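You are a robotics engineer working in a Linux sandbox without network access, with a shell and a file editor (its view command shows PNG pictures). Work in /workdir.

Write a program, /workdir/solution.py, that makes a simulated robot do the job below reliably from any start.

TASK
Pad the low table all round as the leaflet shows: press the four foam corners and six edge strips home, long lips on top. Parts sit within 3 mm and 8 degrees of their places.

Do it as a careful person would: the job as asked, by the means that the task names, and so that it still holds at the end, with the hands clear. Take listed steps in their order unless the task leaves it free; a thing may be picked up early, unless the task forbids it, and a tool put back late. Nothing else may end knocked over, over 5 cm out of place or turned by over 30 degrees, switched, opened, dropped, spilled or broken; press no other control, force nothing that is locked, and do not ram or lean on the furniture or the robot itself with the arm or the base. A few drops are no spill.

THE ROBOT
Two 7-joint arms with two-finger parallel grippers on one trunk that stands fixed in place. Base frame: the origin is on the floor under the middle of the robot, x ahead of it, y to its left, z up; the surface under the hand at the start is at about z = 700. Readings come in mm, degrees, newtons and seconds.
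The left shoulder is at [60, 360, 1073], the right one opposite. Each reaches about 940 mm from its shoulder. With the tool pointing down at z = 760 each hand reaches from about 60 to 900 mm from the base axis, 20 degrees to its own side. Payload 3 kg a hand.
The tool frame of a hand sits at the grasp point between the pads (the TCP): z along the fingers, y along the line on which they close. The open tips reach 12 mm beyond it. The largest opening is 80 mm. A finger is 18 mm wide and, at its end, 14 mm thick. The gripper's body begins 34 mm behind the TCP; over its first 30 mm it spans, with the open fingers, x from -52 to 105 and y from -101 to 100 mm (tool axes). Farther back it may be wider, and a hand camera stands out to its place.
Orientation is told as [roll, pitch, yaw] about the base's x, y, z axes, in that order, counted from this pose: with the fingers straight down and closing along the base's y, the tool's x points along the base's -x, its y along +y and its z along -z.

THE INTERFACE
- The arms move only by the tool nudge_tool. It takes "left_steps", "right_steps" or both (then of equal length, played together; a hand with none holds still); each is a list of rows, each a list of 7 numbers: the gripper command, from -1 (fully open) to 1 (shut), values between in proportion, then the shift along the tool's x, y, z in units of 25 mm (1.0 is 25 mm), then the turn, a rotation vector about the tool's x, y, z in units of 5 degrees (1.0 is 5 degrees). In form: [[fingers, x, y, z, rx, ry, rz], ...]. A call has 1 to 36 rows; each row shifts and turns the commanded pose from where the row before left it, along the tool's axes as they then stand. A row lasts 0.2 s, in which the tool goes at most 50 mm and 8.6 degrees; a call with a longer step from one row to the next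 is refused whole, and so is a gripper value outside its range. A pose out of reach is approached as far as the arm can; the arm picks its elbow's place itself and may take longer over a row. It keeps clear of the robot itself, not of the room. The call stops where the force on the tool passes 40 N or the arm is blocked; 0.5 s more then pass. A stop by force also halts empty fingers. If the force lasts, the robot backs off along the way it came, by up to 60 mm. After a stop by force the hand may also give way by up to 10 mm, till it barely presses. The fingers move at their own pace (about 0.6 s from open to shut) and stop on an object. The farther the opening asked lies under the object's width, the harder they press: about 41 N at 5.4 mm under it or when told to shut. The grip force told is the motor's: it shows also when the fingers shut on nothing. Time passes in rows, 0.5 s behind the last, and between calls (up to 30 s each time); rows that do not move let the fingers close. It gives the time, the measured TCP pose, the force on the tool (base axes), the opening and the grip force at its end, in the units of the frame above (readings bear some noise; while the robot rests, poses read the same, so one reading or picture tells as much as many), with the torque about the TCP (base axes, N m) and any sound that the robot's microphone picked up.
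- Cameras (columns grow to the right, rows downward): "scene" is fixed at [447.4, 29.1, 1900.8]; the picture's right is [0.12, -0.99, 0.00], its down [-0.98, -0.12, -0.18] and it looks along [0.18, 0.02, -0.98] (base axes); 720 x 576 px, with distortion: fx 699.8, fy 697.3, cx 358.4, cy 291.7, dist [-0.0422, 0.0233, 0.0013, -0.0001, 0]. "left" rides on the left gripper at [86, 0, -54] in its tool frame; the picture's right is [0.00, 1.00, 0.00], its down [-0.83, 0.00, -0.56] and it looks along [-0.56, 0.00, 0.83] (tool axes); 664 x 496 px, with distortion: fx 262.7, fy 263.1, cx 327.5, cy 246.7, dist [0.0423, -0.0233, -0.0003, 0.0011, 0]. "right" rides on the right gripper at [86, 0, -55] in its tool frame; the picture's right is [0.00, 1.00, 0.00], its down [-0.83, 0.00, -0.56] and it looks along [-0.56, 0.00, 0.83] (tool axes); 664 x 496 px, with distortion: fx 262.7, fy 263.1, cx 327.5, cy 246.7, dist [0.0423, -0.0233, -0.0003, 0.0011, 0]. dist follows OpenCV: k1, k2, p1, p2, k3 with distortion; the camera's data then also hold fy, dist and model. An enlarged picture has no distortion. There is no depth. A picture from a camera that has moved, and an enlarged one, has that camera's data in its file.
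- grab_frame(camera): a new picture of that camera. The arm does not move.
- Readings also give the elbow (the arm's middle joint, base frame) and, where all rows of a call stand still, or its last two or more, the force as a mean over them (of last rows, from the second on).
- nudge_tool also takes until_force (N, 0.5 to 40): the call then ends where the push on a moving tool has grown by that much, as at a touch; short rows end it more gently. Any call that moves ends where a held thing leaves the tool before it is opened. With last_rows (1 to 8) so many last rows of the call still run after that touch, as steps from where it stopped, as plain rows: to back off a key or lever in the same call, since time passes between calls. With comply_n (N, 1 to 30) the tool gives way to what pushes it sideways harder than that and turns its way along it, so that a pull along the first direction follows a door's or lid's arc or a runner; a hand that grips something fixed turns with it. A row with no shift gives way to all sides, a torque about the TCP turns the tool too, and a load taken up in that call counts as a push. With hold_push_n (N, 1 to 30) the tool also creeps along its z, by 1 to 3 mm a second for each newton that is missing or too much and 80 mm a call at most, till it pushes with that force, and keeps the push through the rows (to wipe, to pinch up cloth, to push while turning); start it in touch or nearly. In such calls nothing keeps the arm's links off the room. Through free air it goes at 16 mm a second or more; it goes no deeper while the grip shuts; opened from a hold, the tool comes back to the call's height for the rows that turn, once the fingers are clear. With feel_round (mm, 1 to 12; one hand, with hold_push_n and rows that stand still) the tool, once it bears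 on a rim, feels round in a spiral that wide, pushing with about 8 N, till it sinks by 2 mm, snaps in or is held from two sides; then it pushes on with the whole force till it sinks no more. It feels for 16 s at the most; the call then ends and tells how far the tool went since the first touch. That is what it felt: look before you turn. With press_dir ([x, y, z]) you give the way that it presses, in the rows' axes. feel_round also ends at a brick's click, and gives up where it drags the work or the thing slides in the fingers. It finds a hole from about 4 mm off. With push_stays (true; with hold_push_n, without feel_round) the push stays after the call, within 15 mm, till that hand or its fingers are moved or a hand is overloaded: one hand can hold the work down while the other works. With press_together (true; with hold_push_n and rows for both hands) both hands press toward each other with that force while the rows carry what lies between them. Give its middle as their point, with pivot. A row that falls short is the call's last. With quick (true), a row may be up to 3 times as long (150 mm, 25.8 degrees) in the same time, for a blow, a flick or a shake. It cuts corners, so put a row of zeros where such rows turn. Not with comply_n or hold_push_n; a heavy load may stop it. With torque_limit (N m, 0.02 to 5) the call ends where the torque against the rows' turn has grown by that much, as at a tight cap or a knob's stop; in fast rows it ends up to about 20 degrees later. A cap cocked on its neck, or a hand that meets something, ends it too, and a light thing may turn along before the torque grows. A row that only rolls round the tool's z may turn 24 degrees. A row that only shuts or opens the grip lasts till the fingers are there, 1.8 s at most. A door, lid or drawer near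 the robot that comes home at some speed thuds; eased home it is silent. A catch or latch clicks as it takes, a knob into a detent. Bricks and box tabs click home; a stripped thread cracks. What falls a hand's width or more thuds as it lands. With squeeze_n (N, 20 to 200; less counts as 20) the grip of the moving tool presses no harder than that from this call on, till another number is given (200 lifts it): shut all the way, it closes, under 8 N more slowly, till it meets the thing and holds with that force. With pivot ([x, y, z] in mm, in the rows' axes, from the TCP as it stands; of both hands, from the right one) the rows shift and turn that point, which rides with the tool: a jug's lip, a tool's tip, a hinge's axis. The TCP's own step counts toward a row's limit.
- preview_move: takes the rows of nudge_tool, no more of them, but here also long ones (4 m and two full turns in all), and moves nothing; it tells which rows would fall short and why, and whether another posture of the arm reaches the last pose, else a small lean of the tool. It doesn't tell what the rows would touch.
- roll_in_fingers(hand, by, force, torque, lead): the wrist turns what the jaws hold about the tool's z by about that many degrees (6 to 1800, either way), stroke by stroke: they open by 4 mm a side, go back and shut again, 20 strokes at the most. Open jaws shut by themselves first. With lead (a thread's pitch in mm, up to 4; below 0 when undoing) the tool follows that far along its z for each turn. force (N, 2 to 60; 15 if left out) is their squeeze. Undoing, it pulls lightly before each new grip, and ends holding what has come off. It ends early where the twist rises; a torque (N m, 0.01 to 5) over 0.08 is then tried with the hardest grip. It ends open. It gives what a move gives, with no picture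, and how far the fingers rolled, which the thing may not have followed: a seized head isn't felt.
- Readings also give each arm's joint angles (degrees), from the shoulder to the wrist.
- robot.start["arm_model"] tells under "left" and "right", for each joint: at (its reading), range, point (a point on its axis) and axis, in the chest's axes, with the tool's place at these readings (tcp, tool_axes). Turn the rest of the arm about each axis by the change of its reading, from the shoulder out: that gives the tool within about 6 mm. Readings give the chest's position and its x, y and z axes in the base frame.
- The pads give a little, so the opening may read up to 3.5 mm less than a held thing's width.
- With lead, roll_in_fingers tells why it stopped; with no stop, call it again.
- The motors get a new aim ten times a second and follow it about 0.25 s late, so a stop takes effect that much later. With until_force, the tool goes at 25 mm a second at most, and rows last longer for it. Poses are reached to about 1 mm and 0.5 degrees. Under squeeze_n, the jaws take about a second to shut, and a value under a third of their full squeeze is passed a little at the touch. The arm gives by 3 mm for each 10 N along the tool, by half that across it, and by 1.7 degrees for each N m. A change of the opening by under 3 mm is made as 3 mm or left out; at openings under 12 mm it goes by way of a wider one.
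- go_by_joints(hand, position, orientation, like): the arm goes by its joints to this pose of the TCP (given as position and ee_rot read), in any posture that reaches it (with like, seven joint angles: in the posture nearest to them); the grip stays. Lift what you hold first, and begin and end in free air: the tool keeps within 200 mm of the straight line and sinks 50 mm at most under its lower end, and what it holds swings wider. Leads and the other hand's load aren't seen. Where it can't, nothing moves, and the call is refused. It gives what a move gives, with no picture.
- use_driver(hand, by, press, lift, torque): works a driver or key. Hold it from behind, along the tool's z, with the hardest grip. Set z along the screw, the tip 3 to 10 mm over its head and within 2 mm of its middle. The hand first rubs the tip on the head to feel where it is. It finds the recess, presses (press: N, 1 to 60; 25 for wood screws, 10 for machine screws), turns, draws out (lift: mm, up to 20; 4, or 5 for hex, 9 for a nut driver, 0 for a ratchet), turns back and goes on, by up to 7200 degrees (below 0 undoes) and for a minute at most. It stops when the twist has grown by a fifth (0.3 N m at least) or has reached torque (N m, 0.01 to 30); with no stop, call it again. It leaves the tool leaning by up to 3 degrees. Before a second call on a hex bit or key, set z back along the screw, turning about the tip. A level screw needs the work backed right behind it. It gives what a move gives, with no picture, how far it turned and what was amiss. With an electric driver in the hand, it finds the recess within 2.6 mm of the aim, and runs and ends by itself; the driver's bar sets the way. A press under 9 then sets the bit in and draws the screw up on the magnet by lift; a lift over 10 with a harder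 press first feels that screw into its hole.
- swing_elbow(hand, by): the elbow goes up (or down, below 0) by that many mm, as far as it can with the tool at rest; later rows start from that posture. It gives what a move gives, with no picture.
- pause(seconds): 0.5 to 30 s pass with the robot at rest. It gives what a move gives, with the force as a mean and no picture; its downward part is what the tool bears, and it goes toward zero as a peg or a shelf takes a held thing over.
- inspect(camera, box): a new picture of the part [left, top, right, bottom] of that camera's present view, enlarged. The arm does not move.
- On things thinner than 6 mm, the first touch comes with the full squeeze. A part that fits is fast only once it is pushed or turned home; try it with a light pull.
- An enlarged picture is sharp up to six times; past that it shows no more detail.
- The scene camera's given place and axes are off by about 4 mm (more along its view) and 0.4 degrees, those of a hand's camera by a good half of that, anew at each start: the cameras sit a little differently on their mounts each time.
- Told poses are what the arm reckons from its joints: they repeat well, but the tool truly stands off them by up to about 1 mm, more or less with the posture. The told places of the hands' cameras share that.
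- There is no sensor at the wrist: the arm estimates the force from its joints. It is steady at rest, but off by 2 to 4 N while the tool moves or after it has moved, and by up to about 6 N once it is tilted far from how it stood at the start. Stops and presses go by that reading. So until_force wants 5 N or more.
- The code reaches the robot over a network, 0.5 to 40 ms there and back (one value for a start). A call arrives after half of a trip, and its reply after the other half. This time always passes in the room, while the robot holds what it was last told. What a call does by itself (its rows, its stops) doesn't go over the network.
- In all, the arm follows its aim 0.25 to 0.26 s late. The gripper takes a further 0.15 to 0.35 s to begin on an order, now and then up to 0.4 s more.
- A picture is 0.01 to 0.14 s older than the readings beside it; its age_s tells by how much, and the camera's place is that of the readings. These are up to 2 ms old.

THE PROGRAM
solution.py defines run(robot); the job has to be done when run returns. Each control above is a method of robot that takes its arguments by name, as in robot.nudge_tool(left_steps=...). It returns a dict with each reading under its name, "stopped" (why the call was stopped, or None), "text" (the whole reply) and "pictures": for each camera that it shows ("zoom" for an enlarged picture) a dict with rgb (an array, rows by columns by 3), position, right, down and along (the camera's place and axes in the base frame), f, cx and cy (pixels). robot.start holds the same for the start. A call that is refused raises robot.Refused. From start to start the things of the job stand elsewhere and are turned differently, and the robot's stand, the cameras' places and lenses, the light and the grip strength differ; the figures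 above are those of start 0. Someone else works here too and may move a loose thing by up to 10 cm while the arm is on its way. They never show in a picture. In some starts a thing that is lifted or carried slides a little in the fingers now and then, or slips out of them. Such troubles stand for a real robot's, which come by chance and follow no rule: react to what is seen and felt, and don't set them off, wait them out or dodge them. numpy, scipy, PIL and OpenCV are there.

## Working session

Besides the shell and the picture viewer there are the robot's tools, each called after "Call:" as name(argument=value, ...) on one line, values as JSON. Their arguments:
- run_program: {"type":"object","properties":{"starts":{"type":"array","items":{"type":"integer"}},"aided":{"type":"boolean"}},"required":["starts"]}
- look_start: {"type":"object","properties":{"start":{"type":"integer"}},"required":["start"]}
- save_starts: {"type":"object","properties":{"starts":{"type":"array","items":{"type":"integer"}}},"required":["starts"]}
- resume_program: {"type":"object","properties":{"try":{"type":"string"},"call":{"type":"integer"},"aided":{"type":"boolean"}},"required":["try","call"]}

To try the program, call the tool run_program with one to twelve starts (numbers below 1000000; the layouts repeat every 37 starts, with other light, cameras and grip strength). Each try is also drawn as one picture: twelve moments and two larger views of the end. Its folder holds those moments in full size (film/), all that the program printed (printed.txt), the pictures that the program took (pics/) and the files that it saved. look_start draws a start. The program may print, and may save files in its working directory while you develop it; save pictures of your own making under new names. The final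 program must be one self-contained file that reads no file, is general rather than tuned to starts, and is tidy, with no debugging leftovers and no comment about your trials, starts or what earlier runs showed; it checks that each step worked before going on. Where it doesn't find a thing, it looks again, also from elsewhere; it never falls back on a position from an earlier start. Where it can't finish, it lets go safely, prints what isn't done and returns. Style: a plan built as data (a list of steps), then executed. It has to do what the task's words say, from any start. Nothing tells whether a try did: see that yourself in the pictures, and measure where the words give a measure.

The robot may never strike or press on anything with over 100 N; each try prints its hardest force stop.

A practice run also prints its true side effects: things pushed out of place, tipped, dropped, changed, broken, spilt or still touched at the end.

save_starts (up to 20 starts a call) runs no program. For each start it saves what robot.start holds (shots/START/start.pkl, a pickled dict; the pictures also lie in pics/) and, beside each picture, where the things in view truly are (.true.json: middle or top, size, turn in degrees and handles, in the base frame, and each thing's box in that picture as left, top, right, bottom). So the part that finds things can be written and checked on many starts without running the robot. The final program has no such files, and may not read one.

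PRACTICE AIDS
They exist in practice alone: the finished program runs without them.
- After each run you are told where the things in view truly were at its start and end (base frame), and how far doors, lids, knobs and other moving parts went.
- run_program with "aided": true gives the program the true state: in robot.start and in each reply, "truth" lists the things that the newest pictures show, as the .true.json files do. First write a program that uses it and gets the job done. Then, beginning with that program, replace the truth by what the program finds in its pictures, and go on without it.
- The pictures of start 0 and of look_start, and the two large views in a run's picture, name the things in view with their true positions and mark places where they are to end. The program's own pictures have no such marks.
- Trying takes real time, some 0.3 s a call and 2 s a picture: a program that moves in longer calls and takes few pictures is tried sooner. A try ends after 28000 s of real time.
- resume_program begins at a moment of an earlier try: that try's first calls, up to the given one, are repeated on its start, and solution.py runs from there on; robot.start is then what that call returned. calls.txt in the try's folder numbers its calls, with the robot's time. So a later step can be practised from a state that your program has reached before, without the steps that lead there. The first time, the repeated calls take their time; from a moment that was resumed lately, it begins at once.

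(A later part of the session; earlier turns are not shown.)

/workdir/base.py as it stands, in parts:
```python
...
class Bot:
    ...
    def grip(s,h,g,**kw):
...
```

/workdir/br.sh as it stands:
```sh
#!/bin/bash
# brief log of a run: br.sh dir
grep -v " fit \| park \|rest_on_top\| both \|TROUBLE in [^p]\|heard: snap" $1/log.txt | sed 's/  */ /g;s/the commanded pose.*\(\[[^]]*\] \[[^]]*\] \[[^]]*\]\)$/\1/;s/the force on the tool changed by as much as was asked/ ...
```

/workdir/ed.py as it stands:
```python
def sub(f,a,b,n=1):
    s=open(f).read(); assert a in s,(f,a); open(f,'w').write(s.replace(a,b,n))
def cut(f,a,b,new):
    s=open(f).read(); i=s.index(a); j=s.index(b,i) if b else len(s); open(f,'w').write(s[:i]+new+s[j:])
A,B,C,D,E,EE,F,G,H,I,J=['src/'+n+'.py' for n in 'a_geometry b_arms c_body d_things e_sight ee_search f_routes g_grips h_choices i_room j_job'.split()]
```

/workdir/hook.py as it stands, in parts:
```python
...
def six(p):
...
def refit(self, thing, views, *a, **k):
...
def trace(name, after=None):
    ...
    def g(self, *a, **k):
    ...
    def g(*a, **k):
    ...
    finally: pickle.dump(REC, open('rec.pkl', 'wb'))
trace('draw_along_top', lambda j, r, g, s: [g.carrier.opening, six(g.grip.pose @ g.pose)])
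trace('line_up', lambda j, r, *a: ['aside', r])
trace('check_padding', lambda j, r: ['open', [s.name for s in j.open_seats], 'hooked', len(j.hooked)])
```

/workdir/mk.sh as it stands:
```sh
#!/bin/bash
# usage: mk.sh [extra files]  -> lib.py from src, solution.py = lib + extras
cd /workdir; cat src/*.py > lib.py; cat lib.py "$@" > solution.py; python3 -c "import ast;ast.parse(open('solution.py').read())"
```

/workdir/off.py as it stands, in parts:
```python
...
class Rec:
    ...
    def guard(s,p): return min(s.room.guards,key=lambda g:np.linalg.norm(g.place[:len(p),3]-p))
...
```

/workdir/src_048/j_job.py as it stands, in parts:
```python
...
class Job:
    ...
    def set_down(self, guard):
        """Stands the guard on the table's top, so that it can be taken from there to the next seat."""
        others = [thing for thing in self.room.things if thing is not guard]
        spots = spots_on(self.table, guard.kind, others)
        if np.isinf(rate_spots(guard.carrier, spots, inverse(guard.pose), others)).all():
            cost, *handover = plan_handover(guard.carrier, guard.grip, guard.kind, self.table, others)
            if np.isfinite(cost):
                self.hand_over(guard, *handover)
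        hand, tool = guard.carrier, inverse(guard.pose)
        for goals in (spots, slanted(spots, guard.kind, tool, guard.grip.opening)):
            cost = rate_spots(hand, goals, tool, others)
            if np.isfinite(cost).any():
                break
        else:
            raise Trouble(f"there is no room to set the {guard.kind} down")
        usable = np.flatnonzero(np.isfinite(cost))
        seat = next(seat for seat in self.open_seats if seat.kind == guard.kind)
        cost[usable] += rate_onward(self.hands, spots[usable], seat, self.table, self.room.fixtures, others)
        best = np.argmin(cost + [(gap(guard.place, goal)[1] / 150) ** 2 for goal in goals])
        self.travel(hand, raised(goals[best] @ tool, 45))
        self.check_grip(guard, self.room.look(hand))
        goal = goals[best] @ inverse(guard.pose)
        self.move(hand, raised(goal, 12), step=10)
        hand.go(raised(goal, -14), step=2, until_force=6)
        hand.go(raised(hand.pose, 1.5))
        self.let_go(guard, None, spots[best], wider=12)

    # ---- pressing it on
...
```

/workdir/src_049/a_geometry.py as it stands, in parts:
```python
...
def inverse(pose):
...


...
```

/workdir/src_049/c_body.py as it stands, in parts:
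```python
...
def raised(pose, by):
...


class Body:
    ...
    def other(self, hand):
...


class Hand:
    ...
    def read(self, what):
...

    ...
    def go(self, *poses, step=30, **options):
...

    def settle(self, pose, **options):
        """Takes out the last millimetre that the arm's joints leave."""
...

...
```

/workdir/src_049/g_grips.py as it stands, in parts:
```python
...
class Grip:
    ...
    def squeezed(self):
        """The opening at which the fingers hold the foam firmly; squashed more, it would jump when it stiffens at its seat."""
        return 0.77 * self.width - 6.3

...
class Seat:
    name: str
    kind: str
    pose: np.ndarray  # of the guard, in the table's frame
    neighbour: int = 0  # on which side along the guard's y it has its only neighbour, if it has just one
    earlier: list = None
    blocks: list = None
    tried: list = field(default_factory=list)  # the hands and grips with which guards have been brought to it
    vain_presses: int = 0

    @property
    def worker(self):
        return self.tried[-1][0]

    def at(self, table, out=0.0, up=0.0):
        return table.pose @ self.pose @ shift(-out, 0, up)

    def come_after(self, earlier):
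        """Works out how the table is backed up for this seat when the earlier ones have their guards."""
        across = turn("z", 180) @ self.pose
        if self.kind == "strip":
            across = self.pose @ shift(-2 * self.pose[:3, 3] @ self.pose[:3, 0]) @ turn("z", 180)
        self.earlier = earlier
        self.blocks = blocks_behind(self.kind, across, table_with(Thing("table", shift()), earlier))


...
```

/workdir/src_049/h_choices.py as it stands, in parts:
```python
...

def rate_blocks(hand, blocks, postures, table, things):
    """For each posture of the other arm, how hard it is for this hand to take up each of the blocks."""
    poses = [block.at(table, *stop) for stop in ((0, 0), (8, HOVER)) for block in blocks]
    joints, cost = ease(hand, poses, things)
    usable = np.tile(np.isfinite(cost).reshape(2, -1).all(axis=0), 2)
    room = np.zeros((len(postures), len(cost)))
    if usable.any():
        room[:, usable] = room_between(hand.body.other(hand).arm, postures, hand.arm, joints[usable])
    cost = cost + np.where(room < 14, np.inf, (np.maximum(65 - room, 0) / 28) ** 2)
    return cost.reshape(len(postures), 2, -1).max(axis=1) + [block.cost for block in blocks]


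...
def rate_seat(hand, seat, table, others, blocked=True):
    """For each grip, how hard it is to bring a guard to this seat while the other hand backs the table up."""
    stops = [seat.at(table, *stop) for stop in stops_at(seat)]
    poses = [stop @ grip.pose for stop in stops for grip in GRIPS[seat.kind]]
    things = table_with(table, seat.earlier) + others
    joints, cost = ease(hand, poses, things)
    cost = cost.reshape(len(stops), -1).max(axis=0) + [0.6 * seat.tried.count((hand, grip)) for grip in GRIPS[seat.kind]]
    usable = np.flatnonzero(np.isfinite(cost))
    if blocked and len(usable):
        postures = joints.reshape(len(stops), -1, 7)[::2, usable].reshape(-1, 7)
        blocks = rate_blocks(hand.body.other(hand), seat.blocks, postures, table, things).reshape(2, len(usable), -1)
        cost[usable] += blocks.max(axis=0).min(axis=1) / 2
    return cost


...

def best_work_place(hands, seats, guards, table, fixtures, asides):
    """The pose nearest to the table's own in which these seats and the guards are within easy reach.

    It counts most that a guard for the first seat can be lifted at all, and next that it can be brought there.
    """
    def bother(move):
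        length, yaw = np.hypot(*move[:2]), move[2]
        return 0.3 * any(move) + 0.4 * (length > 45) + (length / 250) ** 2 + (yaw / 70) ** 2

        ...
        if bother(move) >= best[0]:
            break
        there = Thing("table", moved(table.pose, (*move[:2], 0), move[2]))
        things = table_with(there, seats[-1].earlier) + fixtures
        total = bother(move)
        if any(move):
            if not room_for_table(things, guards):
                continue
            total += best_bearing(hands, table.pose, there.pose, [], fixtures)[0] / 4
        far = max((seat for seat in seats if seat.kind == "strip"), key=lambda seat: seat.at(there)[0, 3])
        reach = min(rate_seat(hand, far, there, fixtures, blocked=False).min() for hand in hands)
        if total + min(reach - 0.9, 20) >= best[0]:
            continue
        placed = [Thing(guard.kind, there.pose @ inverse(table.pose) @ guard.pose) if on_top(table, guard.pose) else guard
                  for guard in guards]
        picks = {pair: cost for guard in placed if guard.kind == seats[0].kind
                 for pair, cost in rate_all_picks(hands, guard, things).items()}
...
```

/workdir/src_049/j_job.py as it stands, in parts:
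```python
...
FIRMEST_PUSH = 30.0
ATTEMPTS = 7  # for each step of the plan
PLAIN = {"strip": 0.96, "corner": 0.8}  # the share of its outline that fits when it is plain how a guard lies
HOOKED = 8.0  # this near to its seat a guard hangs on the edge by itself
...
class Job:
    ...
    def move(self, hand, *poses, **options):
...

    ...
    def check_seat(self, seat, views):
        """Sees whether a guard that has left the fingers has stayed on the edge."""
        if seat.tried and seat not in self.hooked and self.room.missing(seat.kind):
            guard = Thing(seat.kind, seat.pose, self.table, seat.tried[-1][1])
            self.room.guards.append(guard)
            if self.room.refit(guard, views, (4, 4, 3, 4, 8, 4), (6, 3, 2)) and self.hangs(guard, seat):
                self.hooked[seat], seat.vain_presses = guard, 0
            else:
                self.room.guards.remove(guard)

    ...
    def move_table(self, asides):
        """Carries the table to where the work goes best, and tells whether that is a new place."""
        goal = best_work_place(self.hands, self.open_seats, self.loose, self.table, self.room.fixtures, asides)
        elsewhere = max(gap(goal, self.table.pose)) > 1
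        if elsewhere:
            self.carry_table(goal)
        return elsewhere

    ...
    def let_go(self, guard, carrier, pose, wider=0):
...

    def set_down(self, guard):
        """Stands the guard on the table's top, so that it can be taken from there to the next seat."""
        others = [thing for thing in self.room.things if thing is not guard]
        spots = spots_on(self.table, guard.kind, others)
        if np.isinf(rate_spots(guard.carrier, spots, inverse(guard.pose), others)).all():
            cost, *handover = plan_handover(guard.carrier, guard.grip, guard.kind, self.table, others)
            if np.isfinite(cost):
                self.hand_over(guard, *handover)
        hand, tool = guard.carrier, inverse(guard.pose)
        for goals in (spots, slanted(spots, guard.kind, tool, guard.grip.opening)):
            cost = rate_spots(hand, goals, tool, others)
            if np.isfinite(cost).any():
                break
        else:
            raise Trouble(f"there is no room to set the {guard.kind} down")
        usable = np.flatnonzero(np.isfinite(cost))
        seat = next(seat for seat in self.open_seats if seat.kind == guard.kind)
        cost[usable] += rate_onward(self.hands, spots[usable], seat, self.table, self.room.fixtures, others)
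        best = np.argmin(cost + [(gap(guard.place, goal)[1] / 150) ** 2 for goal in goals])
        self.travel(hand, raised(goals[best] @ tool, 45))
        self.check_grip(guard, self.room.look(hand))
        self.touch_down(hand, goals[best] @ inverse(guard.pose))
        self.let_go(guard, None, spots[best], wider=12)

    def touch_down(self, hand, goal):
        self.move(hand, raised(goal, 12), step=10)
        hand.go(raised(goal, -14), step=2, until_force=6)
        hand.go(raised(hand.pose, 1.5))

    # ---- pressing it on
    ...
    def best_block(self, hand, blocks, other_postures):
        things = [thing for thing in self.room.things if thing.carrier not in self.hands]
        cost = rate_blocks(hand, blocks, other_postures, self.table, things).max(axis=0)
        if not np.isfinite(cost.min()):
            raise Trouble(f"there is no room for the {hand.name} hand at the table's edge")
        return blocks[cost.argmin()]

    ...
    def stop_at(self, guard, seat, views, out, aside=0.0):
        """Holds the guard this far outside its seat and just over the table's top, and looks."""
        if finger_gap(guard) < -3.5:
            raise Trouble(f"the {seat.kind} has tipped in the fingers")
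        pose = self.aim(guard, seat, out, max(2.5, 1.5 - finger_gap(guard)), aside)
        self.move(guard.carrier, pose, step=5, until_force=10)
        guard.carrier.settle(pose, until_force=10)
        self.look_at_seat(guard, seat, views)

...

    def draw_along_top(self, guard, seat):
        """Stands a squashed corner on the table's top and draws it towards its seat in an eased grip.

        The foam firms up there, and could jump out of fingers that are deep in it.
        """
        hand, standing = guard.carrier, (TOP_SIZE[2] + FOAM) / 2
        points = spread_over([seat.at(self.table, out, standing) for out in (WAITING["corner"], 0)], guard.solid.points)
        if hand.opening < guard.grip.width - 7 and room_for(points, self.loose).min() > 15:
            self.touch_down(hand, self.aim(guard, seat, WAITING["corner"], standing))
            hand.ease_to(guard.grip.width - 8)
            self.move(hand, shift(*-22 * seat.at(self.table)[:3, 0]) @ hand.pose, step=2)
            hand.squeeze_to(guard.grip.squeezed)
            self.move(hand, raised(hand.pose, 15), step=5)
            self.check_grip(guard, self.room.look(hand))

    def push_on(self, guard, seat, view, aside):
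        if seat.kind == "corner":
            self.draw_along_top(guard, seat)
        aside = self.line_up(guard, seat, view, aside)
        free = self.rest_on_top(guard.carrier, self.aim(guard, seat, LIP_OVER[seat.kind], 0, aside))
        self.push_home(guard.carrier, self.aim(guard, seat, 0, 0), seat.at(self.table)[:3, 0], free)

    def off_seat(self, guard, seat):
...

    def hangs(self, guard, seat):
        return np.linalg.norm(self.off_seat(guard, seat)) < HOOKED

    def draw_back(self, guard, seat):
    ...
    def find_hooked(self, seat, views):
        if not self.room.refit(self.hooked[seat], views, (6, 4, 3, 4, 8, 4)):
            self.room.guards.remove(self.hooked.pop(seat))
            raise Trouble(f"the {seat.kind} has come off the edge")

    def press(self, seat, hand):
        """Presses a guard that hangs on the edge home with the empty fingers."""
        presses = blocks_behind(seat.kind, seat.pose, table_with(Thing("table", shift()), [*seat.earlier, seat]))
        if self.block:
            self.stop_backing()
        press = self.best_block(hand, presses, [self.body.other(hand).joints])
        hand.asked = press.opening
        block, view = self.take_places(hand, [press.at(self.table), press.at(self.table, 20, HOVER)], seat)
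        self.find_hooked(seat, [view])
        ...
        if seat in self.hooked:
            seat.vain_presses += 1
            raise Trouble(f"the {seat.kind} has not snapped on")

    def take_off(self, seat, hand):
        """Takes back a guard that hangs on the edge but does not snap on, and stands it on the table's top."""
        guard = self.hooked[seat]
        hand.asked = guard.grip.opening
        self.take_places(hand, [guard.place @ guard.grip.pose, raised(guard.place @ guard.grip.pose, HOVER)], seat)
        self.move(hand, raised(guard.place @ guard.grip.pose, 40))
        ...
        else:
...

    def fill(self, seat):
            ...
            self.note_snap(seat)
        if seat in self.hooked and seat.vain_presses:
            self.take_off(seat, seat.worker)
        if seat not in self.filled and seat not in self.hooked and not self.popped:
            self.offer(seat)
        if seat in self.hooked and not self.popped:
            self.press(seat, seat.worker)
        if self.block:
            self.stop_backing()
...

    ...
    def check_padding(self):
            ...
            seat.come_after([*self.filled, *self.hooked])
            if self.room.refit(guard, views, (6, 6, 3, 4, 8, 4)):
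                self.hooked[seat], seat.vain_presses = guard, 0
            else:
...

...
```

```bash
cd /workdir && cat > e1.py <<'EOF'
from ed import *
cut(J,'    def draw_along_top(','    def push_on(','')
sub(J,'''        if seat.kind == "corner":
            self.draw_along_top(guard, seat)
''','')
sub(J,'''        self.touch_down(hand, goals[best] @ inverse(guard.pose))
        self.let_go(guard, None, spots[best], wider=12)

    def touch_down(self, hand, goal):
        self.move(hand, raised(goal, 12), step=10)
        hand.go(raised(goal, -14), step=2, until_force=6)
        hand.go(raised(hand.pose, 1.5))
''','''        goal = goals[best] @ inverse(guard.pose)
        self.move(hand, raised(goal, 12), step=10)
        hand.go(raised(goal, -14), step=2, until_force=6)
        hand.go(raised(hand.pose, 1.5))
        self.let_go(guard, None, spots[best], wider=12)
''')
sub('hook.py',"trace('draw_along_top', lambda j, r, g, s: [g.carrier.opening, six(g.grip.pose @ g.pose)])\n",'')
sub(G,'return 0.77 * self.width - 6.3','return self.width - 14')
sub(J,'''        self.move(guard.carrier, pose, step=5, until_force=10)
        guard.carrier.settle(pose, until_force=10)
''','''        if guard.carrier.go(pose, step=5, until_force=10):
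            guard.carrier.settle(pose, until_force=10)
''')
# hooked guards
sub(J,'''    def hangs(self, guard, seat):
        return np.linalg.norm(self.off_seat(guard, seat)) < HOOKED
''','''    def hangs(self, guard, seat, within=HOOKED):
        return np.linalg.norm(self.off_seat(guard, seat)) < within
''')
sub(J,'''        if not self.room.refit(self.hooked[seat], views, (6, 4, 3, 4, 8, 4)):
''','''        guard = self.hooked[seat]
        if not self.room.refit(guard, views, (6, 4, 3, 4, 8, 4)) or not self.hangs(guard, seat, 2 * HOOKED):
''')
s=open(J).read()
s=s.replace('self.hooked[seat], seat.vain_presses = guard, 0','self.hooked[seat], seat.pressed = guard, False')
open(J,'w').write(s)
sub(J,'''            seat.vain_presses += 1
''','')
sub(J,'''        if seat in self.hooked and seat.vain_presses:
            self.take_off(seat, seat.worker)
''','''        if seat in self.hooked and seat.pressed:
            seat.pressed = False
            self.take_off(seat, seat.worker)
''')
sub(J,'''        if seat in self.hooked and not self.popped:
            self.press(''','''        if seat in self.hooked and not self.popped:
            seat.pressed = True
            self.press(''')
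sub(G,'    vain_presses: int = 0\n','    pressed: bool = False  # whether the guard that hangs there has been pressed in vain\n')
sub(J,'''            if self.room.refit(guard, views, (6, 6, 3, 4, 8, 4)):
''','''            if self.room.refit(guard, views, (6, 6, 3, 4, 8, 4)) and self.hangs(guard, seat, 2 * HOOKED):
''')
# carry planner
sub(H,'def best_work_place(hands, seats, guards, table, fixtures, asides):','def best_work_place(hands, seats, filled, guards, table, fixtures, asides):')
sub(H,'there.pose, [], fixtures)','there.pose, filled, fixtures)')
sub(J,'best_work_place(self.hands, self.open_seats, self.loose,','best_work_place(self.hands, self.open_seats, self.filled, self.loose,')
# planner stricter than the doing
sub(H,'def rate_blocks(hand, blocks, postures, table, things):','def rate_blocks(hand, blocks, postures, table, things, least_room):')
sub(H,'np.where(room < 14, np.inf,','np.where(room < least_room, np.inf,')
sub(H,'''        blocks = rate_blocks(hand.body.other(hand), seat.blocks, postures, table, things).reshape(2, len(usable), -1)
        cost[usable] += blocks.max(axis=0).min(axis=1) / 2''','''        blocks = rate_blocks(hand.body.other(hand), seat.blocks, postures, table, things, 20)
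        cost[usable] += blocks.reshape(2, len(usable), -1).max(axis=0).min(axis=1) / 2''')
sub(J,'rate_blocks(hand, blocks, other_postures, self.table, things)','rate_blocks(hand, blocks, other_postures, self.table, things, 12)')
sub(J,'ATTEMPTS = 7 ','ATTEMPTS = 12 ')
EOF
python3 e1.py && grep -n "vain_presses\|touch_down" src/*.py hook.py; ./mk.sh hook.py; W=200 ./br.sh runs/049_start25 | grep -v "^#.*\(search\|recover\)" | tail -60
```

```text
 #406 choose right [562.8 83.3 879.2] grip 19 
 #409 examine True err [-1.6 0.3 0.3] dyaw -0.1 tilt 4.3/87 0.94 0.02 0.07 0.5
 #417 close_on short [-0. 0. 0.] [0.3 0.6 1.8]
 #423 take_places block 2 err [ 1.1 -0.5 1.5] dyaw -0.1 tilt 6.9/7
 #442 draw_along_top 48.6 [ 6.1 9.3 10.1 -0. 1.6 2.3]
 TROUBLE in push_on the corner has tipped in the fingers
 #448 off_seat [-31.9 4.6 31.8] err [-0.4 -1. 2.2] dyaw 0.2 tilt 6.8/7
 #448 off_seat [-31.9 4.6 31.8] err [-0.4 -1. 2.2] dyaw 0.2 tilt 6.8/7
#448 t=623 draw_back one corner second long side
 #451 off_seat [-33.2 4.5 31.9] err [-0.5 -0.9 2.1] dyaw 0.2 tilt 6.8/7
 TROUBLE in pad the corner has slid in the fingers
#451 t=624 set_down 
 #455 stopped in row 10 (right hand): touch; [] [-0.8, 2.3, 0.8] [0.3, 1.6, 1.0]
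 #459 stopped in row 1 (right hand): the held thing left the tool; [] [-0.8, 2.2, 0.7] [0.0, 0.9, 1.4]
#470 t=654 pad one corner second long side
 #470 choose right [560. 85.7 880.1] grip 7 
 #473 examine True err [-0.9 -0. 0.6] dyaw -0.0 tilt 3.3/83 0.85 0.02 0.05 0.55
 #485 close_on short [-0. 0. 0.3] [-0.3 -1.3 1.5]
 #491 take_places block 2 err [ 1.1 -0.5 1.6] dyaw 0.0 tilt 7.1/7
 #503 stopped in row 1 (right hand): the held thing left the tool; [] [-0.8, 0.5, -0.3] [0.6, 0.7, 3.1]
 #512 draw_along_top 48.1 [ 5.2 4. 8.8 -3.9 6.9 -6.5]
 TROUBLE in push_on the corner has tipped in the fingers
 #518 off_seat [-7.3 2.1 32.8] err [ 1.4 -1. 2.6] dyaw -0.1 tilt 7.0/7
 #518 off_seat [-7.3 2.1 32.8] err [ 1.4 -1. 2.6] dyaw -0.1 tilt 7.0/7
#518 t=716 draw_back one corner second long side
 #521 off_seat [-8.7 3.9 33. ] err [ 1.2 -1. 2.7] dyaw 0.0 tilt 6.9/7
 TROUBLE in pad the corner has slid in the fingers
#521 t=717 set_down 
 #524 by joints [-14.8 -5.1 -0.9 123.2 0.1 62.1 -80.7] 728.7
 #528 stopped in row 11 (right hand): touch; [] [0.2, 2.1, -0.1] [-0.5, 0.8, 1.3]
#543 t=760 pad one corner second long side
 #543 choose right [558.8 82.9 880. ] grip 23 
 #546 examine True err [-0.8 0.4 0.5] dyaw 0.5 tilt 3.6/83 0.9 0.02 0.04 0.54
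 #558 close_on short [-0.1 0.1 0.6] [0. 0. 1.8]
 #564 take_places block 2 err [ 1.3 -0.1 1.4] dyaw 0.1 tilt 7.0/7
 #582 draw_along_top 48.3 [ 3.4 5. 6.1 -3.6 1.9 -3.7]
 TROUBLE in push_on the corner has tipped in the fingers
 #588 off_seat [-19.3 1.7 30.4] err [ 0.4 -0.7 2.7] dyaw 0.1 tilt 6.9/7
 #588 off_seat [-19.3 1.7 30.4] err [ 0.4 -0.7 2.7] dyaw 0.1 tilt 6.9/7
#588 t=818 draw_back one corner second long side
 #591 off_seat [-20.5 3.6 29.9] err [ 0.2 -1. 3.1] dyaw 0.1 tilt 6.8/7
 TROUBLE in pad the corner has slid in the fingers
#591 t=819 set_down 
 #613 by joints [-12. -5.1 -3.6 123.2 -0.3 62.1 -80.4] 856.0
#628 t=890 pad one corner second long side
 #628 choose NONE
#628 t=890 move_table 
#628 t=890 carry_table 
 TROUBLE in pad the hands cannot carry the table there
#644 t=945 pad one corner second long side
 #644 choose NONE
#644 t=945 move_table 
#644 t=945 carry_table 
 TROUBLE in pad the hands cannot carry the table there
#660 t=1005 pad one corner second long side
 #660 choose NONE
#660 t=1005 move_table 
#660 t=1005 carry_table 
 TROUBLE in pad the hands cannot carry the table there
#660 t=1005 withdraw
```

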